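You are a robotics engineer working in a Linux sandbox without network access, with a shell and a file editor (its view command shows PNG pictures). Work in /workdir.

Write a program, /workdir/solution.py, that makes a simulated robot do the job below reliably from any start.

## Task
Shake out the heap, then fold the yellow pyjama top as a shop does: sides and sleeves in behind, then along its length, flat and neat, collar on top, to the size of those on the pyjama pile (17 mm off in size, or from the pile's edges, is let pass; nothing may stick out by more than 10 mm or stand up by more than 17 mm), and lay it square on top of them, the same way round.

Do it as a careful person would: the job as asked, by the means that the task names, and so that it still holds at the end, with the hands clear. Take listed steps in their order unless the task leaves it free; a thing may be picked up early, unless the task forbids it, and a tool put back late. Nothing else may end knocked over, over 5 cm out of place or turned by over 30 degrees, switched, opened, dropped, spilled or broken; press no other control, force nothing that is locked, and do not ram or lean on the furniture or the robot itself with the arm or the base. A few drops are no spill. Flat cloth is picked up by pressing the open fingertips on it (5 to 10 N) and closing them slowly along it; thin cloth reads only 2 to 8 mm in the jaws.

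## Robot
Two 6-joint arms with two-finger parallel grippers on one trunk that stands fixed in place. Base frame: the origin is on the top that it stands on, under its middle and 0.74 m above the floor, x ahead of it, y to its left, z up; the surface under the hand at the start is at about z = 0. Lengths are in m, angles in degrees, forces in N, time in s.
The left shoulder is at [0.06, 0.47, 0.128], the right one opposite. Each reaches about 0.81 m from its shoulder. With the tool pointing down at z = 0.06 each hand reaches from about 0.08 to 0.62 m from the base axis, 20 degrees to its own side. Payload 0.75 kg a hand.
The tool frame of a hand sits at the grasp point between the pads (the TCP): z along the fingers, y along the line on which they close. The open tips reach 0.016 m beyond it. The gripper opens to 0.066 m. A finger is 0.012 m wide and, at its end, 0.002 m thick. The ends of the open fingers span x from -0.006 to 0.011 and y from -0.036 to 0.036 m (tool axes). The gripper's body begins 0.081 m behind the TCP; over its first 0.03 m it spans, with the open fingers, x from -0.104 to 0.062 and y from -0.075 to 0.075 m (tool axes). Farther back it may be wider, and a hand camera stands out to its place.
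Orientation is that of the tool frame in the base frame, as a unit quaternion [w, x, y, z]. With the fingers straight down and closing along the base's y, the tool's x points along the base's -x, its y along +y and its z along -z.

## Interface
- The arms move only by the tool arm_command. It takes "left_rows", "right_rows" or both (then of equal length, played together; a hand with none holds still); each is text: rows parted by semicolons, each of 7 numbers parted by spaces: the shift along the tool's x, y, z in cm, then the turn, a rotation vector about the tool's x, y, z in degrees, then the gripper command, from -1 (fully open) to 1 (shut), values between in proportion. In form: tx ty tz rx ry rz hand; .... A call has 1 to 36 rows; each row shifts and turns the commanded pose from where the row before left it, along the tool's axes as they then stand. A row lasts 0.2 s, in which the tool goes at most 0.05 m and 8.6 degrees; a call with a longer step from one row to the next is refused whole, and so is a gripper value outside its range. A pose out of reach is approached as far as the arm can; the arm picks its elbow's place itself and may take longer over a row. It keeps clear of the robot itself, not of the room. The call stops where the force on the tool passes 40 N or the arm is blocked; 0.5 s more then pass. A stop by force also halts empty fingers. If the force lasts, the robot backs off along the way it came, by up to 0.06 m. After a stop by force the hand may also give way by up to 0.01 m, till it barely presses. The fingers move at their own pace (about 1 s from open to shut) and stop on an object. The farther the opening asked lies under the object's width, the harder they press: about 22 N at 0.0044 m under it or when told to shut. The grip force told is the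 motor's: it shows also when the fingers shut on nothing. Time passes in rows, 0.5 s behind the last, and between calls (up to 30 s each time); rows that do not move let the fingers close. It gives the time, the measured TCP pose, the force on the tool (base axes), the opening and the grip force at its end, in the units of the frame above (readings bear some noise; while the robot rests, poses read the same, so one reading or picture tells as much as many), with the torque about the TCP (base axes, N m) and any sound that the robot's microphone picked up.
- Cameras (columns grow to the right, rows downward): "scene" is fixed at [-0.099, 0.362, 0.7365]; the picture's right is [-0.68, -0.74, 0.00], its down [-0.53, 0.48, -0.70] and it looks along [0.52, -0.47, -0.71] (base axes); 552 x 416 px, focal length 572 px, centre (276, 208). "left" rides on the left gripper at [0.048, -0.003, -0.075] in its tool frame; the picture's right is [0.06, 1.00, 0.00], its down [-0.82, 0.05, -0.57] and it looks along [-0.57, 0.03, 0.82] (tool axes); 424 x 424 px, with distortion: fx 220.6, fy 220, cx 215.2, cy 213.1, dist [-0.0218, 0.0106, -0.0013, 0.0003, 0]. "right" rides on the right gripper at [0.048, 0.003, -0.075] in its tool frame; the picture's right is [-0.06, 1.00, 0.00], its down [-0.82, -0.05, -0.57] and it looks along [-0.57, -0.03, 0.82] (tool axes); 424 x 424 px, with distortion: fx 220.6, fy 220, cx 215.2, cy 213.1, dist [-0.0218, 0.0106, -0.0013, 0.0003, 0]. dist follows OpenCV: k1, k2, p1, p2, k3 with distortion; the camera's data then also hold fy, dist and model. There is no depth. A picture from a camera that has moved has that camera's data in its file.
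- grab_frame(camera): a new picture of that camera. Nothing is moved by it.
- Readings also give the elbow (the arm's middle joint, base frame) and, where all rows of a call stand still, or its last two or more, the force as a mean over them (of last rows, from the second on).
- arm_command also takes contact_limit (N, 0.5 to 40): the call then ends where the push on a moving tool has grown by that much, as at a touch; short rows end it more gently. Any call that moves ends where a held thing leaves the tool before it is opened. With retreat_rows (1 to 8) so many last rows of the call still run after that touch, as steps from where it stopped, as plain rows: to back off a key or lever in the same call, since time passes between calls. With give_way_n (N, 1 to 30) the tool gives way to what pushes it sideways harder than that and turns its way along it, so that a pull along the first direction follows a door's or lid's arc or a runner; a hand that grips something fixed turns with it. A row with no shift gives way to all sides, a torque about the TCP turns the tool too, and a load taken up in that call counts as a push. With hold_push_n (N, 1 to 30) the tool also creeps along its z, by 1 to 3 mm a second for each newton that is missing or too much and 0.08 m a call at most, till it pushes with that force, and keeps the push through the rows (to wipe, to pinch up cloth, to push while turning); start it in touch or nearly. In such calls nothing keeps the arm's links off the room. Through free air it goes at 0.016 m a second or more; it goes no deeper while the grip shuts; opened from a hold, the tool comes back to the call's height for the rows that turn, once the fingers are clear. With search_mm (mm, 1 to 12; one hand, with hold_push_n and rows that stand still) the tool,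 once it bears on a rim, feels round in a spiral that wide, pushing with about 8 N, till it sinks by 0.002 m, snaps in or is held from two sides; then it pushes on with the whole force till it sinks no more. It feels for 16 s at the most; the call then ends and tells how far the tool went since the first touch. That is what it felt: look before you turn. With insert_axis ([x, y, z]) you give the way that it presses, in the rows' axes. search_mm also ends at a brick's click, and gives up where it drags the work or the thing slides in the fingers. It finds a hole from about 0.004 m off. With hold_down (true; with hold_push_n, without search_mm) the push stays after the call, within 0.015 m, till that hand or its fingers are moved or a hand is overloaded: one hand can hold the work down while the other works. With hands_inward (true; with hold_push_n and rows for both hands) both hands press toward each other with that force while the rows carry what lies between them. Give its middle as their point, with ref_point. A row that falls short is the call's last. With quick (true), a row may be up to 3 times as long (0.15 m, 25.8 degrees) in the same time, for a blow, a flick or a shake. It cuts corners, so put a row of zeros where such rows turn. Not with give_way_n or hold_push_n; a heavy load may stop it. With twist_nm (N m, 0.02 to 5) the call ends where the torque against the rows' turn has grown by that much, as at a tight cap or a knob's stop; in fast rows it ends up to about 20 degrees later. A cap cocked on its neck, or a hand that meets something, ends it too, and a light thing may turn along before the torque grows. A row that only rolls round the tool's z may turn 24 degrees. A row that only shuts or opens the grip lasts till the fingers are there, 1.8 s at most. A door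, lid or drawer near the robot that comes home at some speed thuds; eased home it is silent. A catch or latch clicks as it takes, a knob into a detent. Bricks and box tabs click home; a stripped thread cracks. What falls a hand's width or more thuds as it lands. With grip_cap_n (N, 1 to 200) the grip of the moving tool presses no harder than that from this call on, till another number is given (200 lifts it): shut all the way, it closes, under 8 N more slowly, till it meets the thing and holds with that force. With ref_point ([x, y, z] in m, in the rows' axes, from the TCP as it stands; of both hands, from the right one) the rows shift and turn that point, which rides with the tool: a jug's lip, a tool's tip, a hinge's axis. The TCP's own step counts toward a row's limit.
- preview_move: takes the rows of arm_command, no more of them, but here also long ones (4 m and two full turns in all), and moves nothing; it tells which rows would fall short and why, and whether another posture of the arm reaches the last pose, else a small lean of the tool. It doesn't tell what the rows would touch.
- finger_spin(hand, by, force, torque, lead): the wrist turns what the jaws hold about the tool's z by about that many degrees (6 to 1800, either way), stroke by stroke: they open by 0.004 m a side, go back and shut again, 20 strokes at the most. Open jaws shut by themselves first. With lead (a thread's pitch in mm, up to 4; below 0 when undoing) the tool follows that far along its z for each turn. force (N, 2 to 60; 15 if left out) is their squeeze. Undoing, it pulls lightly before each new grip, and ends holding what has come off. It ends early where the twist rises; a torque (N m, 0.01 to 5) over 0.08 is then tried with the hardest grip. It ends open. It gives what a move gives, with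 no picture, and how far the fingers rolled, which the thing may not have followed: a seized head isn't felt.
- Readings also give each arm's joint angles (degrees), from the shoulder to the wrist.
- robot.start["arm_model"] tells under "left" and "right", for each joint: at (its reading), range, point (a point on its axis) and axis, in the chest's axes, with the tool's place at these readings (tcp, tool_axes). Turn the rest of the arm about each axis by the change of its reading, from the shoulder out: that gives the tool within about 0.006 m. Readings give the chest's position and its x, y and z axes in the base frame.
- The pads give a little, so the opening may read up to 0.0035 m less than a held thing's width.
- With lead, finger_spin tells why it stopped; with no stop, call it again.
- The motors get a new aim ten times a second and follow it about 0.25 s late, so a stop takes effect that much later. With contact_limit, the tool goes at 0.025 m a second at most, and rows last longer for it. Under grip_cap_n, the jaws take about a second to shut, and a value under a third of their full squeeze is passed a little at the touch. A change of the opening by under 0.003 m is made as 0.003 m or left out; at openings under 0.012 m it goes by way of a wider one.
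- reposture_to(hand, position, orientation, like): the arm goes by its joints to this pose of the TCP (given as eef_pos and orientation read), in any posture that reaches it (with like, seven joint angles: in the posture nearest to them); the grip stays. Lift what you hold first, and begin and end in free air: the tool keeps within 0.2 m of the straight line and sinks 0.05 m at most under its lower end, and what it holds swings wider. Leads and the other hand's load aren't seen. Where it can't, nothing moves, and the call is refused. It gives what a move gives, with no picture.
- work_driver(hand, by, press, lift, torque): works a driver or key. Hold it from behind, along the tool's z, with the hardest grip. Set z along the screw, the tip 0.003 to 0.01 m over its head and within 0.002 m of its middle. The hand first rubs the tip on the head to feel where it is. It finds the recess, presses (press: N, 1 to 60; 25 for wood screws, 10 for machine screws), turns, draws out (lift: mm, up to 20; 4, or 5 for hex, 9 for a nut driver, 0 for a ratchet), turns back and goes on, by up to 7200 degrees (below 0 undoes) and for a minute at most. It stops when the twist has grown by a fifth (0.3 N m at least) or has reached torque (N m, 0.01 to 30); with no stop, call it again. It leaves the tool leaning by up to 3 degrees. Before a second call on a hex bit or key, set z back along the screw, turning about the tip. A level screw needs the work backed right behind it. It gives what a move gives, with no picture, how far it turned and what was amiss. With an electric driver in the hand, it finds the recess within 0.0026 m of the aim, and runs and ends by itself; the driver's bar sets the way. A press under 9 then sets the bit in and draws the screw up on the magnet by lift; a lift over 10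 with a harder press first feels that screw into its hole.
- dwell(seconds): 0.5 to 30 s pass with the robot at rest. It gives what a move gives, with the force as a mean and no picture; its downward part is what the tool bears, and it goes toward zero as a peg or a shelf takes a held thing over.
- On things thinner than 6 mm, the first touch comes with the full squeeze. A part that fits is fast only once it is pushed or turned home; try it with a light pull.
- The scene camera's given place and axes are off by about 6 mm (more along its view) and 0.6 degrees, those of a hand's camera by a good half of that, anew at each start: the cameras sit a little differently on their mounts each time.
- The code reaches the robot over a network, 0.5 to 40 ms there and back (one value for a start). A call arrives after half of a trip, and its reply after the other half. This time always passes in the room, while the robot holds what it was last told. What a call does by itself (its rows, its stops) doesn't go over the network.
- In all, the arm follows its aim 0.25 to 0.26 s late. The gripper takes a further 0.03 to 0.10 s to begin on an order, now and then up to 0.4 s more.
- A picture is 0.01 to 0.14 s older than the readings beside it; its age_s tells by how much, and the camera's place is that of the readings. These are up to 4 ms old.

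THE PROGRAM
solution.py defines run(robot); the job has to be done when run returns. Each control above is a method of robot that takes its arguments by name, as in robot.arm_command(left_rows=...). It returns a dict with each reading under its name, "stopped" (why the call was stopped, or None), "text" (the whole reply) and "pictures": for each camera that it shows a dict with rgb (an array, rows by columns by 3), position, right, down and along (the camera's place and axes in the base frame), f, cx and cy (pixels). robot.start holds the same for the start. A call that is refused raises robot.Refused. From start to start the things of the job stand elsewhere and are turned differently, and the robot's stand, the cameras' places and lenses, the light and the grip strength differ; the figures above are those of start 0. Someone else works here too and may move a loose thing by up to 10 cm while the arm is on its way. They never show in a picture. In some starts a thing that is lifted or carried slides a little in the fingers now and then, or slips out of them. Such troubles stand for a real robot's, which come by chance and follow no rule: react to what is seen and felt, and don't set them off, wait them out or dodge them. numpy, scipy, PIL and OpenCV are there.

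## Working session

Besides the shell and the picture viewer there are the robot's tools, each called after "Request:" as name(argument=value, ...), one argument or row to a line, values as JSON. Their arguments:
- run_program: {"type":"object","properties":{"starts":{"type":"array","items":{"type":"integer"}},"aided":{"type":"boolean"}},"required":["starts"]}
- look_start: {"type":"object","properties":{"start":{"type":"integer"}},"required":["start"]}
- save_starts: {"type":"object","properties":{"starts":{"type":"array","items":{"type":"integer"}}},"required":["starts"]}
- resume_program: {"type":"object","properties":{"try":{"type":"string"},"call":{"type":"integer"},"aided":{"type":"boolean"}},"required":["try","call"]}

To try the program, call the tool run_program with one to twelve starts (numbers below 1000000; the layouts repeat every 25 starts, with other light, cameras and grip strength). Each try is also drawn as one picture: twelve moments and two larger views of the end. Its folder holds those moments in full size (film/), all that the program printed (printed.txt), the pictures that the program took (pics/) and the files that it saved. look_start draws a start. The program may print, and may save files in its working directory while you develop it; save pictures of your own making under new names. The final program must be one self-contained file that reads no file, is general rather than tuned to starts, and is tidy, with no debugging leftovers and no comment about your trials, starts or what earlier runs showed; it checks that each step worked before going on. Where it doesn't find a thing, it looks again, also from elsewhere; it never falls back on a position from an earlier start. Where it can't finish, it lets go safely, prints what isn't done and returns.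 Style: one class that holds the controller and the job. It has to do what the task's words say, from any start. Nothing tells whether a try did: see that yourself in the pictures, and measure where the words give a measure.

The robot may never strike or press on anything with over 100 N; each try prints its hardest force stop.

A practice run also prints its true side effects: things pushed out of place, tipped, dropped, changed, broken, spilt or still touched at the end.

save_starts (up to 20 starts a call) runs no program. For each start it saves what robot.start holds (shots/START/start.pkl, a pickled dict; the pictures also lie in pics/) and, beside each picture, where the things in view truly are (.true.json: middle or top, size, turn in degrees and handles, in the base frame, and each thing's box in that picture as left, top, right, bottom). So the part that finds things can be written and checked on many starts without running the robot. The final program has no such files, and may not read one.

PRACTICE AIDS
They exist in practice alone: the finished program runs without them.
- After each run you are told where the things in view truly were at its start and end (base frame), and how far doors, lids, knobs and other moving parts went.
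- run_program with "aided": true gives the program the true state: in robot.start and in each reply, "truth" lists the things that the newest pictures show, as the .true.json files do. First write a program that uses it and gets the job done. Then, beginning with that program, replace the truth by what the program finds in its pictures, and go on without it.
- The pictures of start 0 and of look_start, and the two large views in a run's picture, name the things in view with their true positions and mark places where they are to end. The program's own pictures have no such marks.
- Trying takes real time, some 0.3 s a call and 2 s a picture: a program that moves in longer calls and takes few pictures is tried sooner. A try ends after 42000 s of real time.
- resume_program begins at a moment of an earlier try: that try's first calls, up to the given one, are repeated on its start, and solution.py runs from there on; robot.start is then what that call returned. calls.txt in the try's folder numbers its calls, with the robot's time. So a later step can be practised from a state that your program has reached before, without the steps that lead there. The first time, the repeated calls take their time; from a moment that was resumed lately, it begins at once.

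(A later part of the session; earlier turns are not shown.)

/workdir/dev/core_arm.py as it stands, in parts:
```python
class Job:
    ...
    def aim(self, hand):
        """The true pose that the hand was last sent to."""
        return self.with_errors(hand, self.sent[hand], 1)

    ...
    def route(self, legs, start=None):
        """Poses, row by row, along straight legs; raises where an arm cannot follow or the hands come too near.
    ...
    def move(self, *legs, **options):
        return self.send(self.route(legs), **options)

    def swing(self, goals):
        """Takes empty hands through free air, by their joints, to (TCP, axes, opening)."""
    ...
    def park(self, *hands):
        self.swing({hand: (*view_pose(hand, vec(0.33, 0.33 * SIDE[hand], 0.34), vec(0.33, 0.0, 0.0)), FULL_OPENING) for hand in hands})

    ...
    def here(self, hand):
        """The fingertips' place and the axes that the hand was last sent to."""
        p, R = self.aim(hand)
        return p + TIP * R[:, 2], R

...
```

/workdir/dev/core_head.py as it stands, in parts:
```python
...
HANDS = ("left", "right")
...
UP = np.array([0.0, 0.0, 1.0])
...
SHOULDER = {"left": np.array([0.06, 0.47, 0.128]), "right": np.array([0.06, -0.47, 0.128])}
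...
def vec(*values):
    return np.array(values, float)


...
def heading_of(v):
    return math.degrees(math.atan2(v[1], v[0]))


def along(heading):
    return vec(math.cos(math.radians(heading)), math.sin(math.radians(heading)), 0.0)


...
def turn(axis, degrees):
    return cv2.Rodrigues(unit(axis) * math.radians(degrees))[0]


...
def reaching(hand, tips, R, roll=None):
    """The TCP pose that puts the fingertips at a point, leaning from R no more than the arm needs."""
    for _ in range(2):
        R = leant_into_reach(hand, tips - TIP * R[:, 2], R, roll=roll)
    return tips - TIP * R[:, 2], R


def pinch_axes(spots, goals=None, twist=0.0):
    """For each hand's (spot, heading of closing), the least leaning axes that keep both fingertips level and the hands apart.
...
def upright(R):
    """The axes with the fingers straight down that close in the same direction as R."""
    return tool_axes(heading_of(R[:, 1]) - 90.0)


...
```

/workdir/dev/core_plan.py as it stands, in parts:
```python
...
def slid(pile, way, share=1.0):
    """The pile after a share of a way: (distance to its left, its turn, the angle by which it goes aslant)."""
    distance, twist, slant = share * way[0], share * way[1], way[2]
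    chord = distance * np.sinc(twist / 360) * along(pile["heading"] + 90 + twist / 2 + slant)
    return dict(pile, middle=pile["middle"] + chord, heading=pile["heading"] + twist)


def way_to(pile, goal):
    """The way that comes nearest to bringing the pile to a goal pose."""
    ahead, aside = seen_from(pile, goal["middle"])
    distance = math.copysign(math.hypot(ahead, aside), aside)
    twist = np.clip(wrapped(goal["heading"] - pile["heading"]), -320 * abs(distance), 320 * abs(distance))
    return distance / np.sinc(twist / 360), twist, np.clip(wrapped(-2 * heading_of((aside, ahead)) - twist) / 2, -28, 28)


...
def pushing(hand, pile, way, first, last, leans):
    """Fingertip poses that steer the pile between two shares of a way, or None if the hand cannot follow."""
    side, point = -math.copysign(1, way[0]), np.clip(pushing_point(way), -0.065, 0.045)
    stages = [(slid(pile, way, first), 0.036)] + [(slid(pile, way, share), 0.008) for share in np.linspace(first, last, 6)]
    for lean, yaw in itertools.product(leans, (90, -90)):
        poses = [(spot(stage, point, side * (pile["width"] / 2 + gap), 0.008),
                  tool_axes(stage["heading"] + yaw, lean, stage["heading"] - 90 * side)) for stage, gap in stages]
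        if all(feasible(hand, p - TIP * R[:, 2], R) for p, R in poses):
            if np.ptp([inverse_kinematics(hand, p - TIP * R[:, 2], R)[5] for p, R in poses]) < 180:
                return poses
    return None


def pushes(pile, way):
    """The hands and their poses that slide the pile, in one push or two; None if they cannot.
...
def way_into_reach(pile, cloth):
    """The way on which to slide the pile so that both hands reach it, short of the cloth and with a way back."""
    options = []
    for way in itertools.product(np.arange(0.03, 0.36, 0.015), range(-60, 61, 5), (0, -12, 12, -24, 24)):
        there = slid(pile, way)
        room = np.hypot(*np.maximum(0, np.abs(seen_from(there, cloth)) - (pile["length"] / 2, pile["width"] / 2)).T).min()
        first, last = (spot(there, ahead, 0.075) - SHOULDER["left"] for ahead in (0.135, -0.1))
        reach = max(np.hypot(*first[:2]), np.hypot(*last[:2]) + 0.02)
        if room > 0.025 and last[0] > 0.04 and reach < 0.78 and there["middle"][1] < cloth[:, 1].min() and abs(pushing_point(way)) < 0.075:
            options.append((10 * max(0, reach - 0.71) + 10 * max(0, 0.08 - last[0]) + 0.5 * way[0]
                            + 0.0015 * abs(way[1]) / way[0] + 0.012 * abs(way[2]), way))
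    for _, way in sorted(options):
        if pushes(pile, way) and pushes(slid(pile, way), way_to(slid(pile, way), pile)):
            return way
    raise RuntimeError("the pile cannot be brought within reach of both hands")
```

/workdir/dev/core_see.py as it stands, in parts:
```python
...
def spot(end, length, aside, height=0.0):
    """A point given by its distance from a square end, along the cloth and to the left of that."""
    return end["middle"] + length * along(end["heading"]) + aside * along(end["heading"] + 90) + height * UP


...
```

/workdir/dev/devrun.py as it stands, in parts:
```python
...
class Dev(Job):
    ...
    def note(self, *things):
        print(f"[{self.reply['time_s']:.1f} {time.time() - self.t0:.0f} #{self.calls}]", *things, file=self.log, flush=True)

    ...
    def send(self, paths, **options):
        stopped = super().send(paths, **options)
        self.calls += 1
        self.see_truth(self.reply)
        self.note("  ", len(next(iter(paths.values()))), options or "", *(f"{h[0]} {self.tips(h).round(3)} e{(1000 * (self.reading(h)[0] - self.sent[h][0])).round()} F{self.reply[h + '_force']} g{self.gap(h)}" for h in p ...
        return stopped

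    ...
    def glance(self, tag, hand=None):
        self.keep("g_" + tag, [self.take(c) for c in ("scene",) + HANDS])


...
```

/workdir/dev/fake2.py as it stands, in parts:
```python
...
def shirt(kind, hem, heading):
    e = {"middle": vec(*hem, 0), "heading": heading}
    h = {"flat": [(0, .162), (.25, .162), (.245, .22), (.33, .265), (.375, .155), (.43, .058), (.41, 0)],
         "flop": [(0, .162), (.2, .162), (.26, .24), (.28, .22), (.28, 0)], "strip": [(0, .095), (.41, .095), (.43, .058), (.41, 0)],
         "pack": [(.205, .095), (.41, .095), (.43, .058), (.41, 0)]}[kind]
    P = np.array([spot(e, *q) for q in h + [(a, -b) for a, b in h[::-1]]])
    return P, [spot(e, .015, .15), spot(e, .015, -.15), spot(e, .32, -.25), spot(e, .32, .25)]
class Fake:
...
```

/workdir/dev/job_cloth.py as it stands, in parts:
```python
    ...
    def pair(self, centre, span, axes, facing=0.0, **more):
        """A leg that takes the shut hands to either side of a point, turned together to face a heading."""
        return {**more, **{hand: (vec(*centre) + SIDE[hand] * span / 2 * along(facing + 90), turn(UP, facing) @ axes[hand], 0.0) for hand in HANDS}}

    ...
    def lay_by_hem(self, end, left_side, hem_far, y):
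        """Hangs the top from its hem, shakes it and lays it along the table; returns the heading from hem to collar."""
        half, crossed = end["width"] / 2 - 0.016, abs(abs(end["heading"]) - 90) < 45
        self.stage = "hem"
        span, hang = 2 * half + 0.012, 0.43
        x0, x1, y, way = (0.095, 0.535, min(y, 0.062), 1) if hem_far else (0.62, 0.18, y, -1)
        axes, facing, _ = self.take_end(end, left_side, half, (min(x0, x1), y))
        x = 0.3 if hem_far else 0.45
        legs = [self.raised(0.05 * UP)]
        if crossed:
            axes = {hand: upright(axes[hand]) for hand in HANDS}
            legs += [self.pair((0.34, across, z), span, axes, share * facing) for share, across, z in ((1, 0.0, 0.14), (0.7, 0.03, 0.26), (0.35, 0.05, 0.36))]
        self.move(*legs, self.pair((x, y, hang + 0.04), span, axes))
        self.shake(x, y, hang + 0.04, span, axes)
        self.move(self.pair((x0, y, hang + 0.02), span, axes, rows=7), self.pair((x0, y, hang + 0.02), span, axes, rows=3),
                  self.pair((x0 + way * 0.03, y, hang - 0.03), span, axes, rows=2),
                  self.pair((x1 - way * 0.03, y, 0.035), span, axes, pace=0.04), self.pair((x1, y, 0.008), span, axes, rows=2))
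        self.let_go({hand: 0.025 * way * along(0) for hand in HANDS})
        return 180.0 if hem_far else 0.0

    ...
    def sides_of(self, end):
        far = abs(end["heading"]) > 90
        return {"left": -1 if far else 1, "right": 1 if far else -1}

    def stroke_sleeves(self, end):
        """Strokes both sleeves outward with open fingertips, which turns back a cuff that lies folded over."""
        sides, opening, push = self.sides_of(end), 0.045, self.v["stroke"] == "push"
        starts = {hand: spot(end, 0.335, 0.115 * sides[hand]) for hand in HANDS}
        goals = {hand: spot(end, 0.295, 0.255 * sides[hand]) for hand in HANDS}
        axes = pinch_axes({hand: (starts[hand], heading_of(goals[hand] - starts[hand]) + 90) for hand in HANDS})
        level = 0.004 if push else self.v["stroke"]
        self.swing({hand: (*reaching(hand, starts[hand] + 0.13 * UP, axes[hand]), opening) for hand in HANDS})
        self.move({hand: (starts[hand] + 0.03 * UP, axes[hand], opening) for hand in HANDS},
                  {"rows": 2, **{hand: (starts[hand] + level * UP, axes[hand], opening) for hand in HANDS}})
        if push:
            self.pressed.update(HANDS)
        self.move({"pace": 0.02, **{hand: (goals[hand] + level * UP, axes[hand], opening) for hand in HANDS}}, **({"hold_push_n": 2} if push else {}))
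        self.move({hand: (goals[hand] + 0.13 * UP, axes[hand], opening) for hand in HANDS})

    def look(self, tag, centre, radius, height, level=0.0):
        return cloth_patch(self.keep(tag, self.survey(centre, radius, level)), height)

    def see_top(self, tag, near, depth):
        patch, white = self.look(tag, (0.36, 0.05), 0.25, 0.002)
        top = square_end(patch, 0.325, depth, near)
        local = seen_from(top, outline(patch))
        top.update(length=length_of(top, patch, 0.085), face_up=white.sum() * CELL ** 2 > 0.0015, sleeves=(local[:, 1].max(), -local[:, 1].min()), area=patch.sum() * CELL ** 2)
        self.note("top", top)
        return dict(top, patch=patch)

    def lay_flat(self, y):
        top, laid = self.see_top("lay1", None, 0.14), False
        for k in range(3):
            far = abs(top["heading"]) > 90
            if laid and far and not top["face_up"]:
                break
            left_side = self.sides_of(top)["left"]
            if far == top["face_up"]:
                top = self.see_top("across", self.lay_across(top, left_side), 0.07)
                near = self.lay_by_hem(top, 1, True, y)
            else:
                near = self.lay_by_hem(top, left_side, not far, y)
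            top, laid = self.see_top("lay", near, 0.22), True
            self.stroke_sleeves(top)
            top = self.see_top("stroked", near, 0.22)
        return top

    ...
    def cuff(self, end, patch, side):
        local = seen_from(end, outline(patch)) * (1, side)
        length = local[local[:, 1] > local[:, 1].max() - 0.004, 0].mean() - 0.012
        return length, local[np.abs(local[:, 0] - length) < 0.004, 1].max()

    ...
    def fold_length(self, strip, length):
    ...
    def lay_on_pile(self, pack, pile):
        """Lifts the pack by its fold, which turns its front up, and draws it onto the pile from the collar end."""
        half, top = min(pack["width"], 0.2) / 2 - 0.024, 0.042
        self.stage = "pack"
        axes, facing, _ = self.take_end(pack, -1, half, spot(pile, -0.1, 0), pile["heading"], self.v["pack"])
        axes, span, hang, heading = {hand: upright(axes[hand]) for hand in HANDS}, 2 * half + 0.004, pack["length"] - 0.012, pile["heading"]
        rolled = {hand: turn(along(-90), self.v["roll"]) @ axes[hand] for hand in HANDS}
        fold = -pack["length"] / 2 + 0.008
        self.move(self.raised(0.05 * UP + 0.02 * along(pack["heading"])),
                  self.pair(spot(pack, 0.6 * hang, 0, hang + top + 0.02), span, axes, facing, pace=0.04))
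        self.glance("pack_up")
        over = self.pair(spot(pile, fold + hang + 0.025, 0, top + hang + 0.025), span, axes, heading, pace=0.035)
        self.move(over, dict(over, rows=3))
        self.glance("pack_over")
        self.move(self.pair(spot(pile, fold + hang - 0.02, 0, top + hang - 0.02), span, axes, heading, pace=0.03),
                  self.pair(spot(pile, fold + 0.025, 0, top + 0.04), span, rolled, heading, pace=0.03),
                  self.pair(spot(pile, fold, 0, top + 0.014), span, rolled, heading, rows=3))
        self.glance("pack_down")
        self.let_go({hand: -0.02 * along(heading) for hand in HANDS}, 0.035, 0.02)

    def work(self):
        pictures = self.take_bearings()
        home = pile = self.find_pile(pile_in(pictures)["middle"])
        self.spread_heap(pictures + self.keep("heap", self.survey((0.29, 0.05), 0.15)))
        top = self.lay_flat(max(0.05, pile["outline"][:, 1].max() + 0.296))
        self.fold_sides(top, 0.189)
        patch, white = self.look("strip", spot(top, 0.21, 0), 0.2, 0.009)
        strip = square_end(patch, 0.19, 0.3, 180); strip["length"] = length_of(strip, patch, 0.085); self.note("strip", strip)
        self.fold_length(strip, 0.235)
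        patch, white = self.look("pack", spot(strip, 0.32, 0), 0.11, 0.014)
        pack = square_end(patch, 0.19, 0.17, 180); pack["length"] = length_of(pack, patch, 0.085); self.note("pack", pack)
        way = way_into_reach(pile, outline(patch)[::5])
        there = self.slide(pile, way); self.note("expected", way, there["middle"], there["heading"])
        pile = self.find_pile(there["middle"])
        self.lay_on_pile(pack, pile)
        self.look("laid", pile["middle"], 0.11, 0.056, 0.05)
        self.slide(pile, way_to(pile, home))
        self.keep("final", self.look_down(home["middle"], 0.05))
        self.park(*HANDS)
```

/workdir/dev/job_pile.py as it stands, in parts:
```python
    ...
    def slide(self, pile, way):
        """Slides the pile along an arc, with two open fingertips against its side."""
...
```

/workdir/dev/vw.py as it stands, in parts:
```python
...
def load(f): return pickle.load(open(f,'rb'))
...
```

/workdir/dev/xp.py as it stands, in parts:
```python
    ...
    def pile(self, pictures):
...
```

```bash
cd /workdir/dev
python3 - <<'E'
s=open('job_cloth.py').read()
a=s.index("    def stroke_sleeves"); b=s.index("    def look(self")
s=s[:a]+'''    def smooth_sleeve(self, end, side):
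        """Holds the body down with one hand and strokes a sleeve outward with the other, which turns back a folded cuff."""
        hand, holder = HANDS if side == self.sides_of(end)["left"] else HANDS[::-1]
        opening, press = self.v["stroke"]
        start, goal, hold = spot(end, 0.345, 0.115 * side), spot(end, 0.305, 0.27 * side), spot(end, 0.345, -0.085 * side)
        spots, openings = {hand: start, holder: hold}, {hand: opening, holder: 0.05}
        axes = pinch_axes({hand: (start, heading_of(goal - start) + 90), holder: (hold, end["heading"])})
        self.swing({h: (*reaching(h, spots[h] + 0.13 * UP, axes[h]), openings[h]) for h in HANDS})
        self.move({h: (spots[h] + 0.03 * UP, axes[h], openings[h]) for h in HANDS},
                  {"rows": 2, holder: (hold + 0.004 * UP, axes[holder], 0.05), hand: (start + 0.01 * UP, axes[hand], opening)})
        self.pressed.update(HANDS)
        self.send({holder: [(*self.aim(holder), 0.05)] * 4}, hold_push_n=12, hold_down=True, insert_axis=(-axes[holder][2]).round(4).tolist())
        self.move({"pace": 0.02, hand: (goal + 0.01 * UP, axes[hand], opening)},
                  **({"hold_push_n": press, "insert_axis": (-axes[hand][2]).round(4).tolist()} if press else {}))
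        self.move({h: (self.here(h)[0] + 0.13 * UP, axes[h], openings[h]) for h in HANDS})

'''+s[b:]
s=s.replace('''            self.stroke_sleeves(top)
            top = self.see_top("stroked", near, 0.22)
''','''            curled = [side for side, reach in zip((1, -1), top["sleeves"]) if reach < 0.224]
            for side in curled:
                self.smooth_sleeve(top, side)
            if curled:
                top = self.see_top("stroked", near, 0.22)
''')
s=s.replace('''        self.move(self.pair((x0, y, hang + 0.02), span, axes, rows=7), self.pair((x0, y, hang + 0.02), span, axes, rows=3),
                  self.pair((x0 + way * 0.03, y, hang - 0.03), span, axes, rows=2),
                  self.pair((x1 - way * 0.03, y, 0.035), span, axes, pace=0.04), self.pair((x1, y, 0.008), span, axes, rows=2))
''','''        self.move(self.pair((x0, y, hang + 0.02), span, axes, rows=7), self.pair((x0, y, hang + 0.02), span, axes, rows=3),
                  self.pair((x0 + way * 0.03, y, hang - 0.03), span, axes, rows=1 if self.v["pace"] > 0.05 else 2),
                  self.pair((x1 - way * 0.03, y, 0.035), span, axes, pace=self.v["pace"]), self.pair((x1, y, 0.008), span, axes, rows=2),
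                  **({"quick": True} if self.v["pace"] > 0.05 else {}))
''')
# pre-leant pinch for the pack
s=s.replace('''        axes, span, hang, heading = {hand: upright(axes[hand]) for hand in HANDS}, 2 * half + 0.004, pack["length"] - 0.012, pile["heading"]''',
'''        axes, span, hang, heading = {hand: upright(axes[hand]) for hand in HANDS}, 2 * half + 0.004, pack["length"], pile["heading"]''')
s=s.replace('fold = -pack["length"] / 2 + 0.008','fold = -pile["length"] / 2')
s=s.replace('self.fold_length(strip, 0.235)','self.fold_length(strip, 0.228)')
s=s.replace('over = self.pair(spot(pile, fold + hang + 0.025, 0, top + hang + 0.025)','over = self.pair(spot(pile, fold + hang + 0.015, 0, top + hang + 0.025)')
s=s.replace('''        self.slide(pile, way_to(pile, home))
''','''        self.slide(pile, way_to(pile, home))
''')
open('job_cloth.py','w').write(s)
s=open('core_plan.py').read()
s=s.replace("(slid(pile, way, share), 0.008) for share","(slid(pile, way, share), -0.006) for share")
s=s.replace("reach = max(np.hypot(*first[:2]), np.hypot(*last[:2]) + 0.02)","reach = max(np.hypot(*first[:2]) - 0.03, np.hypot(*last[:2]))")
s=s.replace("reach < 0.78","reach < 0.75").replace("10 * max(0, reach - 0.71)","10 * max(0, reach - 0.66)")
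open('core_plan.py','w').write(s)
E
cat > v5.py <<'E'


def variant(s):
    k = [0, 2, 1, 5, 3, 8, 4, 9, 6, 11, 7, 20].index(s)
    return dict(style=(0.026, 0.04, 1, 4, 7), stroke=((0.045, 2), (0.022, 2), (0.035, 0))[k % 3], pace=(0.04, 0.11)[(k // 2 + k // 6) % 2], first=(0.05, 0.07)[k // 6], rise=(0.045, 0.068)[k // 3 % 2],
                pull=((0.024, 0.015), (0.012, 0.008))[k // 2 % 2], wipe=(k + k // 4) % 2 == 0,
                pack=((0.026, 0.044, 1, 6, 7), (0.036, 0.056, 1, 8, 7), (0.02, 0.04, 1, 3, 7))[(k + k // 3) % 3], roll=(0, 30)[(k + k // 2) % 2])
E
./mk job_pile.py job_cloth.py devrun.py v5.py; cat /tmp/t.py
```

```text
import json,time
for f in ('core_head','core_cam','core_see','core_plan'): exec(open(f'/workdir/dev/{f}.py').read())
lean=lambda ps:[(h[0],round(math.degrees(math.acos(-p[0][1][2,2])))) for h,p in ps]
for n,x,y,h in json.load(open('/workdir/dev/piles.json')):
    pile=dict(middle=vec(x,y,0),heading=h,length=0.229,width=0.189); t=time.time()
    yc=max(0.05,max(spot(pile,a,0.09)[1] for a in (-0.11,0.09))+0.29)
    cloth=np.array([(x,yc-0.1) for x in np.linspace(0.14,0.355,20)]+[(0.355,y) for y in np.linspace(yc-0.1,yc+0.1,10)])
    try:
        w=way_into_reach(pile,cloth); th=slid(pile,w); b=way_to(th,pile)
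        assert np.linalg.norm(slid(th,b)['middle']-pile['middle'])<0.003,(w,b)
        print(n,h,th['middle'][:2].round(2),np.round(w,2),round(np.linalg.norm((spot(th,0.135,0.075)-SHOULDER['left'])[:2]),2),lean(pushes(pile,w)),lean(pushes(th,b)),round(time.time()-t,1))
    except RuntimeError as e: print(n,yc,e)
```

```bash
cd /workdir/dev; cat > /tmp/t2.py <<'E'
import sys,os,time
exec(open('/workdir/dev/fake2.py').read().split("if __name__")[0])
os.chdir('/tmp'); rng=np.random.default_rng(0)
lean=lambda ps:[(h[0],round(math.degrees(math.acos(-p[0][1][2,2])))) for h,p in ps]
for n,x,y,h in json.load(open('/workdir/dev/piles.json'))[int(sys.argv[1])::2]:
    pile=dict(middle=vec(x,y,0),heading=h,length=0.229,width=0.189); t=time.time()
    yc=min(0.062,max(0.05,max(spot(pile,a,0.09)[1] for a in (-0.11,0.09))+0.29))
    cloth=np.array([(x,yc-0.1) for x in np.linspace(0.12,0.355,20)]+[(0.355,y) for y in np.linspace(yc-0.1,yc+0.1,10)])
    try:
        w=way_into_reach(pile,cloth); th=slid(pile,w); b=way_to(th,pile); res=[]
        for k in range(4):
            r=Fake(0); job=ns['Dev'](r); job.v=ns['variant'](0); job.v['roll']=30*(k%2); job.glance=lambda t:None; job.park(*HANDS)
            p2=dict(th,middle=th['middle']+(k>1)*vec(0.012,-0.015,0),heading=th['heading']-(k>1)*4)
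            try: job.lay_on_pile(dict(middle=vec(0.35,yc,0),heading=180,width=0.195,length=0.23),p2); res.append('ok')
            except RuntimeError as e: res.append(str(e)[4:])
        print(n,h,th['middle'][:2].round(2),np.round(w,2),[round(float(np.linalg.norm((spot(th,a,0.075)-SHOULDER['left'])[:2])),2) for a in (0.135,-0.115)],lean(pushes(pile,w)),lean(pushes(th,b)),res)
    except RuntimeError as e: print(n,yc,e)
E
python3 /tmp/t2.py 0 > /tmp/a.txt 2>&1 & python3 /tmp/t2.py 1 > /tmp/b.txt 2>&1; wait; cat /tmp/a.txt /tmp/b.txt | sort -n | cut -c1-250
```

```text
0 2 [ 0.35 -0.18] [ 0.19 10.    0.  ] [0.68, 0.62] [('r', 30)] [('r', 30)] ['ok', 'ok', 'ok', 'ok']
1 15 [ 0.26 -0.23] [0.21 0.   0.  ] [0.67, 0.66] [('r', 30)] [('r', 30)] ['ok', 'right hand cannot reach [ 0.16 -0.34  0.07]', 'ok', 'right hand cannot reach [ 0.17 -0.34  0.07]']
2 21 [ 0.3  -0.21] [0.24 0.   0.  ] [0.65, 0.66] [('r', 30)] [('r', 30)] ['ok', 'ok', 'ok', 'ok']
3 31 [ 0.26 -0.21] [  0.15 -10.   -24.  ] [0.64, 0.65] [('r', 30)] [('r', 30)] ['ok', 'right hand cannot reach [ 0.17 -0.33  0.07]', 'ok', 'right hand cannot reach [ 0.18 -0.34  0.07]']
4 -27 [ 0.44 -0.15] [ 0.27 60.    0.  ] [0.67, 0.67] [('r', 30)] [('r', 10)] ['ok', 'ok', 'ok', 'ok']
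5 13 [ 0.31 -0.21] [0.21 0.   0.  ] [0.68, 0.64] [('r', 30)] [('r', 30)] ['ok', 'ok', 'ok', 'ok']
6 0 [ 0.34 -0.2 ] [ 0.22 15.    0.  ] [0.69, 0.65] [('r', 30)] [('r', 30)] ['ok', 'ok', 'ok', 'ok']
7 29 [ 0.27 -0.21] [ 0.16 -5.    0.  ] [0.63, 0.66] [('r', 30)] [('r', 30)] ['ok', 'right hand cannot reach [ 0.19 -0.33  0.06]', 'ok', 'right hand cannot reach [ 0.2  -0.34  0.06]']
8 1 [ 0.39 -0.18] [ 0.24 20.    0.  ] [0.68, 0.65] [('r', 30)] [('r', 30)] ['ok', 'ok', 'ok', 'ok']
9 -2 [ 0.29 -0.19] [0.16 0.   0.  ] [0.69, 0.59] [('r', 30)] [('r', 30)] ['ok', 'left hand cannot reach [ 0.15 -0.09  0.08]', 'ok', 'ok']
10 15 [ 0.35 -0.19] [0.19 0.   0.  ] [0.68, 0.63] [('r', 30)] [('r', 30)] ['ok', 'ok', 'ok', 'ok']
11 3 [ 0.4  -0.17] [ 0.29 20.    0.  ] [0.68, 0.65] [('r', 30)] [('r', 30)] ['ok', 'ok', 'ok', 'ok']
12 -15 [ 0.36 -0.18] [ 0.19 30.    0.  ] [0.68, 0.63] [('r', 30)] [('r', 25)] ['ok', 'ok', 'ok', 'ok']
13 32 [ 0.38 -0.18] [ 0.18 -5.    0.  ] [0.66, 0.66] [('r', 30)] [('r', 30)] ['ok', 'ok', 'ok', 'ok']
14 20 [ 0.25 -0.22] [  0.18 -15.     0.  ] [0.68, 0.63] [('r', 30)] [('r', 30)] ['hands would meet', 'right hand cannot reach [ 0.13 -0.32  0.07]', 'ok', 'right hand cannot reach [ 0.14 -0.33  0.07]']
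15 -14 [ 0.39 -0.17] [ 0.18 30.    0.  ] [0.68, 0.63] [('r', 30)] [('l', 50), ('r', 25)] ['ok', 'ok', 'ok', 'ok']
16 -16 [ 0.38 -0.18] [ 0.21 35.    0.  ] [0.68, 0.64] [('r', 30)] [('r', 25)] ['ok', 'ok', 'ok', 'ok']
17 -13 [ 0.31 -0.18] [ 0.18 15.    0.  ] [0.69, 0.6] [('r', 30)] [('r', 30)] ['ok', 'hands would meet', 'ok', 'ok']
18 -12 [ 0.42 -0.16] [ 0.24 35.    0.  ] [0.68, 0.64] [('r', 30)] [('r', 10)] ['ok', 'ok', 'ok', 'ok']
19 -17 [ 0.41 -0.17] [ 0.21 40.    0.  ] [0.68, 0.65] [('r', 30)] [('r', 15)] ['ok', 'ok', 'ok', 'ok']
20 -28 [ 0.48 -0.19] [  0.16  60.   -12.  ] [0.72, 0.72] [('r', 30)] [('r', 15)] ['ok', 'ok', 'ok', 'ok']
21 34 [ 0.33 -0.2 ] [  0.26 -10.     0.  ] [0.65, 0.66] [('r', 30)] [('r', 30)] ['ok', 'ok', 'ok', 'ok']
22 -7 [ 0.43 -0.16] [ 0.19 30.    0.  ] [0.68, 0.65] [('r', 30)] [('r', 10)] ['ok', 'ok', 'ok', 'ok']
23 -23 [ 0.43 -0.16] [ 0.27 55.    0.  ] [0.67, 0.67] [('r', 30)] [('r', 15)] ['ok', 'ok', 'ok', 'ok']
24 19 [ 0.34 -0.2 ] [0.19 0.   0.  ] [0.68, 0.66] [('r', 30)] [('r', 30)] ['ok', 'ok', 'ok', 'ok']
```

```bash
cd /workdir/dev; python3 - <<'E'
s=open('core_plan.py').read()
s=s.replace("""        if room > 0.025""","""        cramped = max(0, 0.21 - np.hypot(*(spot(there, -0.115, -0.075) - SHOULDER["right"])[:2]))
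        if room > 0.025""").replace("10 * max(0, 0.08 - last[0])","10 * max(0, 0.1 - last[0]) + 10 * cramped")
open('core_plan.py','w').write(s)
s=open('job_cloth.py').read()
a=s.index('        self.move(self.pair(spot(pile, fold + hang - 0.02'); b=s.index('        self.glance("pack_down")')
s=s[:a]+'''        for roll in (self.v["roll"], self.v["roll"] / 2, 0):
            rolled = {hand: turn(along(-90), roll) @ axes[hand] for hand in HANDS}
            try:
                paths = self.route([self.pair(spot(pile, fold + hang - 0.02, 0, top + hang - 0.02), span, axes, heading, pace=0.03),
                                    self.pair(spot(pile, fold + 0.025, 0, top + 0.04), span, rolled, heading, pace=0.03),
                                    self.pair(spot(pile, fold, 0, top + 0.014), span, rolled, heading, rows=3)])
                break
            except RuntimeError:
                if not roll:
                    raise
        self.note("roll", roll)
        self.send(paths)
'''+s[b:]
s=s.replace('''        rolled = {hand: turn(along(-90), self.v["roll"]) @ axes[hand] for hand in HANDS}
        fold''','''        fold''')
open('job_cloth.py','w').write(s)
s=open('fake2.py').read()
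s=s.replace("(.245, .22), (.33, .265)","(.245, .21), (.33, .222)")
open('fake2.py','w').write(s)
E
./mk job_pile.py job_cloth.py devrun.py v5.py; python3 /tmp/t2.py 0 > /tmp/a.txt 2>&1 & python3 /tmp/t2.py 1 > /tmp/b.txt 2>&1; wait; cat /tmp/a.txt /tmp/b.txt | sort -n | cut -c1-250 | grep -E "^(1|3|7|9|14|17) |cannot|meet"; ./fk
```

```text
1 15 [ 0.28 -0.21] [  0.22 -10.     0.  ] [0.68, 0.62] [('r', 30)] [('r', 30)] ['ok', 'ok', 'ok', 'ok']
3 31 [ 0.27 -0.19] [  0.16 -20.   -24.  ] [0.66, 0.62] [('r', 30)] [('r', 30)] ['ok', 'ok', 'ok', 'ok']
7 29 [ 0.28 -0.2 ] [  0.16 -10.     0.  ] [0.65, 0.65] [('r', 30)] [('r', 30)] ['ok', 'ok', 'ok', 'ok']
9 -2 [ 0.29 -0.19] [0.16 0.   0.  ] [0.69, 0.59] [('r', 30)] [('r', 30)] ['ok', 'left hand cannot reach [ 0.15 -0.09  0.08]', 'ok', 'ok']
14 20 [ 0.26 -0.19] [  0.21 -25.     0.  ] [0.69, 0.58] [('r', 10)] [('r', 30)] ['ok', 'left hand cannot reach [ 0.13 -0.09  0.08]', 'ok', 'ok']
17 -13 [ 0.31 -0.18] [ 0.18 15.    0.  ] [0.69, 0.6] [('r', 30)] [('r', 30)] ['ok', 'ok', 'ok', 'ok']
sim time 392 releases 9
sim time 394 releases 9
sim time 371 releases 9
sim time 395 releases 9
sim time 393 releases 9
sim time 369 releases 9
sim time 391 releases 9
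sim time 394 releases 9
sim time 381 releases 9
sim time 367 releases 9
sim time 366 releases 9
sim time 381 releases 9
```

Request:
run_program(
  starts=[0,1,2,3,4,5,6,7,8,9,11,20],
  aided=true,
)

```text
start 0: the program ran to its end; ended at 324 s after 210 calls; force stops 0; side effects: pj top is still touched; picture: runs/015_start0/film.png
truly, at the start (base frame, m): yellow pyjama top middle [0.288, 0.057, 0.032], its own corners (two of the hem, then the upper outer ends) [[0.209, 0.053, 0.001], [0.281, 0.062, 0.001], [0.337, -0.041, 0.001], [0.233, 0.134, 0.001]], the middle of its top edge [0.372, 0.035, 0.005], 20% lying open; folded pyjama top middle [0.374, -0.37, 0.031], turned -88.0 degrees; folded pyjama top middle [0.384, -0.365, 0.01], turned -91.0 degrees
truly, at the end (base frame, m): yellow pyjama top middle [0.244, 0.077, 0.014], its own corners (two of the hem, then the upper outer ends) [[0.172, 0.135, 0.039], [0.159, 0.053, 0.045], [0.24, 0.121, 0.017], [0.242, 0.005, 0.019]], the middle of its top edge [0.128, 0.101, 0.002], 28% lying open; folded pyjama top middle [0.384, -0.365, 0.01], turned -91.0 degrees; folded pyjama top middle [0.374, -0.37, 0.031], turned -88.0 degrees
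failed the right hand cannot reach [0.12 0.01 0.04]
0 real 2014

start 1: the program ran to its end; ended at 283 s after 204 calls; force stops 0; side effects: none; picture: runs/015_start1/film.png
truly, at the start (base frame, m): yellow pyjama top middle [0.288, 0.057, 0.032], its own corners (two of the hem, then the upper outer ends) [[0.209, 0.053, 0.001], [0.281, 0.062, 0.001], [0.337, -0.041, 0.001], [0.233, 0.134, 0.001]], the middle of its top edge [0.372, 0.035, 0.005], 20% lying open; folded pyjama top middle [0.317, -0.428, 0.031], turned -75.0 degrees; folded pyjama top middle [0.326, -0.415, 0.01], turned -77.0 degrees
truly, at the end (base frame, m): yellow pyjama top middle [0.327, 0.049, 0.008], its own corners (two of the hem, then the upper outer ends) [[0.536, 0.108, 0.016], [0.549, -0.031, 0.005], [0.232, 0.049, 0.007], [0.219, 0.0, 0.016]], the middle of its top edge [0.129, 0.047, 0.003], 58% lying open; folded pyjama top middle [0.317, -0.428, 0.031], turned -75.0 degrees; folded pyjama top middle [0.326, -0.415, 0.01], turned -77.0 degrees
failed the cloth lies where the hands cannot pinch it
1 real 1711

start 2: the program ran to its end; ended at 382 s after 270 calls; force stops 0; side effects: none; picture: runs/015_start2/film.png
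truly, at the start (base frame, m): yellow pyjama top middle [0.282, 0.039, 0.032], its own corners (two of the hem, then the upper outer ends) [[0.361, 0.044, 0.001], [0.289, 0.035, 0.001], [0.233, 0.137, 0.001], [0.337, -0.038, 0.001]], the middle of its top edge [0.198, 0.061, 0.005], 20% lying open; folded pyjama top middle [0.385, -0.43, 0.031], turned -69.0 degrees; folded pyjama top middle [0.393, -0.422, 0.01], turned -71.0 degrees
truly, at the end (base frame, m): yellow pyjama top middle [0.353, -0.457, 0.051], its own corners (two of the hem, then the upper outer ends) [[0.402, -0.355, 0.046], [0.453, -0.529, 0.016], [0.407, -0.454, 0.053], [0.375, -0.469, 0.047]], the middle of its top edge [0.469, -0.416, 0.043], 32% lying open; folded pyjama top middle [0.393, -0.442, 0.031], turned -71.0 degrees; folded pyjama top middle [0.403, -0.435, 0.01], turned -72.0 degrees
2 real 2270

start 3: the program ran to its end; ended at 385 s after 258 calls; force stops 0; side effects: pj pile was pushed out of place; picture: runs/015_start3/film.png
truly, at the start (base frame, m): yellow pyjama top middle [0.288, 0.057, 0.032], its own corners (two of the hem, then the upper outer ends) [[0.209, 0.053, 0.001], [0.281, 0.062, 0.001], [0.337, -0.041, 0.001], [0.233, 0.134, 0.001]], the middle of its top edge [0.372, 0.035, 0.005], 20% lying open; folded pyjama top middle [0.266, -0.358, 0.031], turned -59.0 degrees; folded pyjama top middle [0.271, -0.353, 0.01], turned -61.0 degrees
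truly, at the end (base frame, m): yellow pyjama top middle [0.24, 0.061, 0.011], its own corners (two of the hem, then the upper outer ends) [[0.131, 0.113, 0.008], [0.135, 0.023, 0.007], [0.238, 0.089, 0.015], [0.227, 0.025, 0.014]], the middle of its top edge [0.127, 0.065, 0.002], 29% lying open; folded pyjama top middle [0.22, -0.188, 0.031], turned -75.0 degrees; folded pyjama top middle [0.228, -0.181, 0.01], turned -77.0 degrees
failed the hands would meet
3 real 2389

start 4: the program ran to its end; ended at 431 s after 305 calls; force stops 0; side effects: none; picture: runs/015_start4/film.png
truly, at the start (base frame, m): yellow pyjama top middle [0.288, 0.057, 0.032], its own corners (two of the hem, then the upper outer ends) [[0.209, 0.053, 0.001], [0.281, 0.062, 0.001], [0.337, -0.041, 0.001], [0.233, 0.134, 0.001]], the middle of its top edge [0.372, 0.035, 0.005], 20% lying open; folded pyjama top middle [0.457, -0.412, 0.031], turned -117.0 degrees; folded pyjama top middle [0.466, -0.408, 0.01], turned -119.0 degrees
truly, at the end (base frame, m): yellow pyjama top middle [0.492, -0.368, 0.039], its own corners (two of the hem, then the upper outer ends) [[0.516, -0.223, 0.006], [0.542, -0.364, 0.001], [0.523, -0.385, 0.053], [0.502, -0.348, 0.051]], the middle of its top edge [0.571, -0.372, 0.016], 28% lying open; folded pyjama top middle [0.448, -0.435, 0.031], turned -117.0 degrees; folded pyjama top middle [0.456, -0.43, 0.01], turned -118.0 degrees
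4 real 2535

start 5: the program ran to its end; ended at 276 s after 187 calls; force stops 0; side effects: none; picture: runs/015_start5/film.png
truly, at the start (base frame, m): yellow pyjama top middle [0.282, 0.039, 0.032], its own corners (two of the hem, then the upper outer ends) [[0.361, 0.043, 0.001], [0.289, 0.034, 0.001], [0.233, 0.137, 0.001], [0.337, -0.038, 0.001]], the middle of its top edge [0.198, 0.061, 0.005], 20% lying open; folded pyjama top middle [0.359, -0.411, 0.031], turned -77.0 degrees; folded pyjama top middle [0.369, -0.399, 0.01], turned -80.0 degrees
truly, at the end (base frame, m): yellow pyjama top middle [0.332, 0.049, 0.008], its own corners (two of the hem, then the upper outer ends) [[0.553, 0.096, 0.017], [0.543, 0.013, 0.017], [0.226, 0.084, 0.013], [0.239, 0.039, 0.027]], the middle of its top edge [0.135, 0.043, 0.002], 55% lying open; folded pyjama top middle [0.359, -0.411, 0.031], turned -77.0 degrees; folded pyjama top middle [0.369, -0.399, 0.01], turned -80.0 degrees
failed the cloth lies where the hands cannot pinch it
5 real 1717

start 6: the program ran to its end; ended at 324 s after 229 calls; force stops 0; side effects: pj top is still touched; picture: runs/015_start6/film.png
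truly, at the start (base frame, m): yellow pyjama top middle [0.288, 0.057, 0.032], its own corners (two of the hem, then the upper outer ends) [[0.209, 0.053, 0.001], [0.281, 0.062, 0.001], [0.337, -0.041, 0.001], [0.233, 0.134, 0.001]], the middle of its top edge [0.372, 0.035, 0.005], 20% lying open; folded pyjama top middle [0.373, -0.425, 0.031], turned -90.0 degrees; folded pyjama top middle [0.383, -0.422, 0.01], turned -92.0 degrees
truly, at the end (base frame, m): yellow pyjama top middle [0.245, 0.052, 0.013], its own corners (two of the hem, then the upper outer ends) [[0.168, 0.111, 0.053], [0.155, 0.003, 0.046], [0.238, 0.102, 0.011], [0.232, 0.014, 0.021]], the middle of its top edge [0.13, 0.062, 0.002], 29% lying open; folded pyjama top middle [0.383, -0.422, 0.01], turned -92.0 degrees; folded pyjama top middle [0.373, -0.425, 0.031], turned -90.0 degrees
failed the right hand cannot reach [ 0.13 -0.04  0.04]
6 real 1838

start 7: the program ran to its end; ended at 326 s after 224 calls; force stops 0; side effects: pj top is still touched; picture: runs/015_start7/film.png
truly, at the start (base frame, m): yellow pyjama top middle [0.288, 0.057, 0.032], its own corners (two of the hem, then the upper outer ends) [[0.209, 0.053, 0.001], [0.281, 0.062, 0.001], [0.337, -0.041, 0.001], [0.233, 0.134, 0.001]], the middle of its top edge [0.372, 0.035, 0.005], 20% lying open; folded pyjama top middle [0.347, -0.354, 0.031], turned -61.0 degrees; folded pyjama top middle [0.353, -0.349, 0.01], turned -64.0 degrees
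truly, at the end (base frame, m): yellow pyjama top middle [0.325, 0.071, 0.008], its own corners (two of the hem, then the upper outer ends) [[0.53, 0.114, 0.025], [0.525, 0.023, 0.014], [0.235, 0.099, 0.02], [0.213, 0.034, 0.018]], the middle of its top edge [0.131, 0.094, 0.002], 52% lying open; folded pyjama top middle [0.353, -0.349, 0.01], turned -64.0 degrees; folded pyjama top middle [0.347, -0.354, 0.031], turned -61.0 degrees
failed the right hand cannot reach [ 0.55 -0.02  0.01]
7 real 1958

start 8: the program ran to its end; ended at 390 s after 270 calls; force stops 0; side effects: none; picture: runs/015_start8/film.png
truly, at the start (base frame, m): yellow pyjama top middle [0.282, 0.039, 0.032], its own corners (two of the hem, then the upper outer ends) [[0.361, 0.043, 0.001], [0.289, 0.034, 0.001], [0.233, 0.137, 0.001], [0.337, -0.038, 0.001]], the middle of its top edge [0.198, 0.061, 0.005], 20% lying open; folded pyjama top middle [0.44, -0.411, 0.031], turned -89.0 degrees; folded pyjama top middle [0.45, -0.408, 0.01], turned -92.0 degrees
truly, at the end (base frame, m): yellow pyjama top middle [0.401, -0.425, 0.051], its own corners (two of the hem, then the upper outer ends) [[0.493, -0.36, 0.054], [0.459, -0.559, 0.01], [0.447, -0.424, 0.059], [0.418, -0.444, 0.052]], the middle of its top edge [0.517, -0.415, 0.043], 32% lying open; folded pyjama top middle [0.445, -0.424, 0.031], turned -91.0 degrees; folded pyjama top middle [0.458, -0.422, 0.01], turned -91.0 degrees
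8 real 2402

start 9: the program ran to its end; ended at 412 s after 287 calls; force stops 1, the hardest at 41 N; side effects: none; picture: runs/015_start9/film.png
truly, at the start (base frame, m): yellow pyjama top middle [0.282, 0.039, 0.032], its own corners (two of the hem, then the upper outer ends) [[0.361, 0.043, 0.001], [0.289, 0.034, 0.001], [0.233, 0.137, 0.001], [0.337, -0.038, 0.001]], the middle of its top edge [0.198, 0.061, 0.005], 20% lying open; folded pyjama top middle [0.285, -0.353, 0.031], turned -92.0 degrees; folded pyjama top middle [0.295, -0.352, 0.01], turned -95.0 degrees
truly, at the end (base frame, m): yellow pyjama top middle [0.28, -0.352, 0.05], its own corners (two of the hem, then the upper outer ends) [[0.353, -0.251, 0.004], [0.331, -0.372, 0.051], [0.341, -0.464, 0.018], [0.349, -0.347, 0.05]], the middle of its top edge [0.396, -0.318, 0.043], 34% lying open; folded pyjama top middle [0.279, -0.358, 0.031], turned -96.0 degrees; folded pyjama top middle [0.287, -0.364, 0.01], turned -94.0 degrees
9 real 2572

start 11: the program ran to its end; ended at 302 s after 204 calls; force stops 0; side effects: none; picture: runs/015_start11/film.png
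truly, at the start (base frame, m): yellow pyjama top middle [0.282, 0.039, 0.032], its own corners (two of the hem, then the upper outer ends) [[0.361, 0.044, 0.001], [0.289, 0.035, 0.001], [0.233, 0.137, 0.001], [0.337, -0.038, 0.001]], the middle of its top edge [0.198, 0.061, 0.005], 20% lying open; folded pyjama top middle [0.462, -0.45, 0.031], turned -87.0 degrees; folded pyjama top middle [0.473, -0.445, 0.01], turned -90.0 degrees
truly, at the end (base frame, m): yellow pyjama top middle [0.328, 0.047, 0.008], its own corners (two of the hem, then the upper outer ends) [[0.512, 0.151, 0.024], [0.529, 0.038, 0.013], [0.237, 0.058, 0.01], [0.252, 0.036, 0.03]], the middle of its top edge [0.131, 0.012, 0.002], 58% lying open; folded pyjama top middle [0.462, -0.45, 0.031], turned -87.0 degrees
failed the cloth lies where the hands cannot pinch it
11 real 1748

start 20: the program ran to its end; ended at 419 s after 288 calls; force stops 0; side effects: none; picture: runs/015_start20/film.png
truly, at the start (base frame, m): yellow pyjama top middle [0.282, 0.039, 0.032], its own corners (two of the hem, then the upper outer ends) [[0.361, 0.043, 0.001], [0.289, 0.034, 0.001], [0.233, 0.137, 0.001], [0.337, -0.038, 0.001]], the middle of its top edge [0.198, 0.061, 0.005], 20% lying open; folded pyjama top middle [0.455, -0.344, 0.031], turned -118.0 degrees; folded pyjama top middle [0.464, -0.34, 0.01], turned -121.0 degrees
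truly, at the end (base frame, m): yellow pyjama top middle [0.443, -0.345, 0.049], its own corners (two of the hem, then the upper outer ends) [[0.534, -0.264, 0.002], [0.481, -0.46, 0.004], [0.461, -0.397, 0.052], [0.529, -0.317, 0.045]], the middle of its top edge [0.563, -0.36, 0.043], 35% lying open; folded pyjama top middle [0.482, -0.361, 0.01], turned -101.0 degrees
20 real 2560
```

```bash
cd /workdir; python3 dev/mv.py 015 lay,stroked all 10 0.8
```

```text
(no output)
```

View /workdir/pics/v.png

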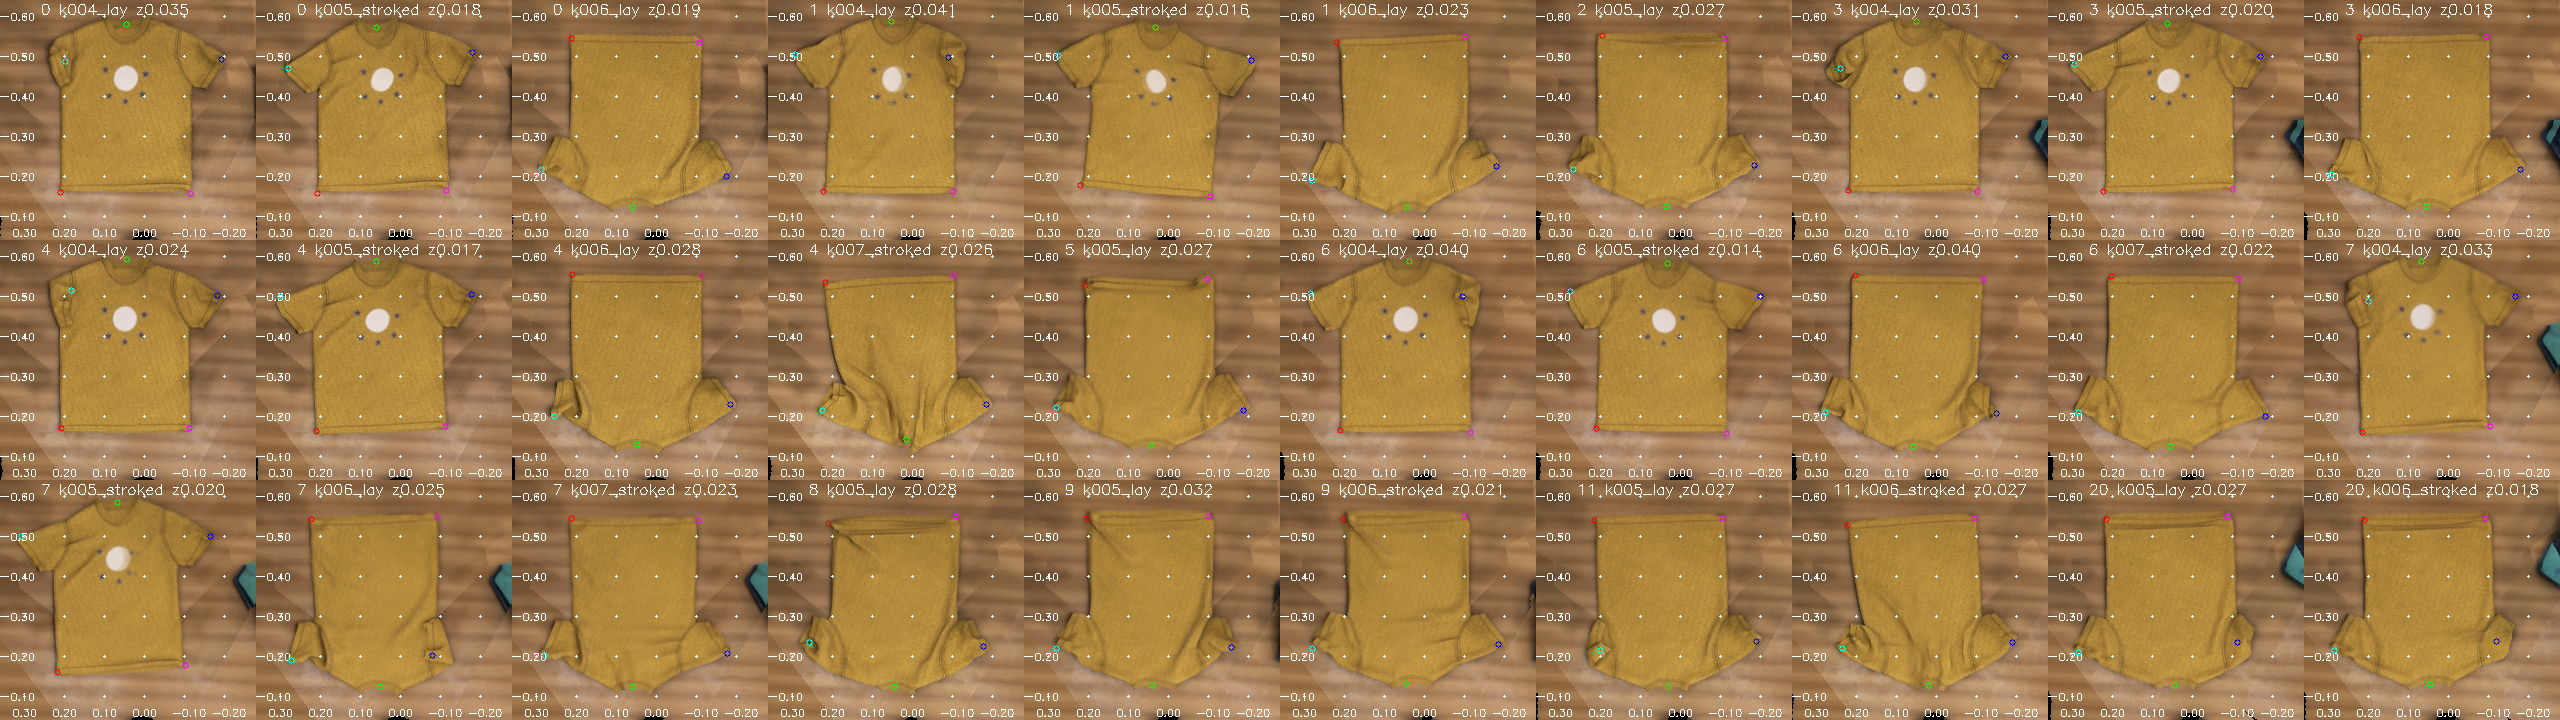

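```bash
cd /workdir; python3 dev/mv.py 015 strip,pack all 8 1.6 "(0.08,0.6,-0.12,0.24)"; grep -h "\] strip {\|\] pack {" runs/015_start*/log.txt | sed 's/array//; s/\([0-9]\.[0-9][0-9][0-9]\)[0-9]*/\1/g' | cut -c18-170 | head -0; grep -A9 "KEEP 6 lay" runs/015_start4/log.txt | cut -c1-200 | tail -8
```

```text
[215.5 1241 #155]    14  l [0.213 0.165 0.121] e[ 3. -1. -9.] F[2.3, -3.5, 0.2] g0.045 
[217.6 1243 #156]    8  r [ 0.21  -0.036  0.127] e[-0. -2. -3.] F[-0.5, 0.8, 1.7] g0.0496 
[219.2 1248 #157]    5  l [0.211 0.166 0.012] e[0. 0. 2.] F[-0.2, -0.8, 1.4] g0.045 r [ 0.21  -0.035  0.004] e[-0. -1.  0.] F[0.3, -0.7, 6.3] g0.0496 
[220.5 1264 #158]    4 {'hold_push_n': 12, 'hold_down': True, 'insert_axis': [-0.0, -0.0, 1.0]} r [ 0.21  -0.034  0.004] e[ 0. -0.  0.] F[-1.0, -3.7, 15.6] g0.0495 
[222.8 1298 #159]    9 {'hold_push_n': 2, 'insert_axis': [-0.2588, 0.0, 0.9659]} l [0.252 0.314 0.005] e[ 1. -6. -5.] F[1.7, -6.9, 6.8] g0.045 
[224.0 1307 #160]    3  l [0.248 0.321 0.124] e[ -3.   0. -16.] F[0.5, 0.2, -2.7] g0.045 r [ 0.207 -0.037  0.106] e[ -3.  -2. -28.] F[0.1, -0.3, -2.6] g0.0496 
[227.9 1310 #161]    17  l [0.228 0.218 0.35 ] e[-0.  1. -9.] F[-2.4, 3.3, -3.5] g0.066 r [ 0.232 -0.109  0.335] e[  3.   9. -24.] F[0.4, 0.4, -1.5] g0.0656 
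[228.7 1310 #162]   settle left [-0.  1. -9.] [ 0.  1. -4.] None
```

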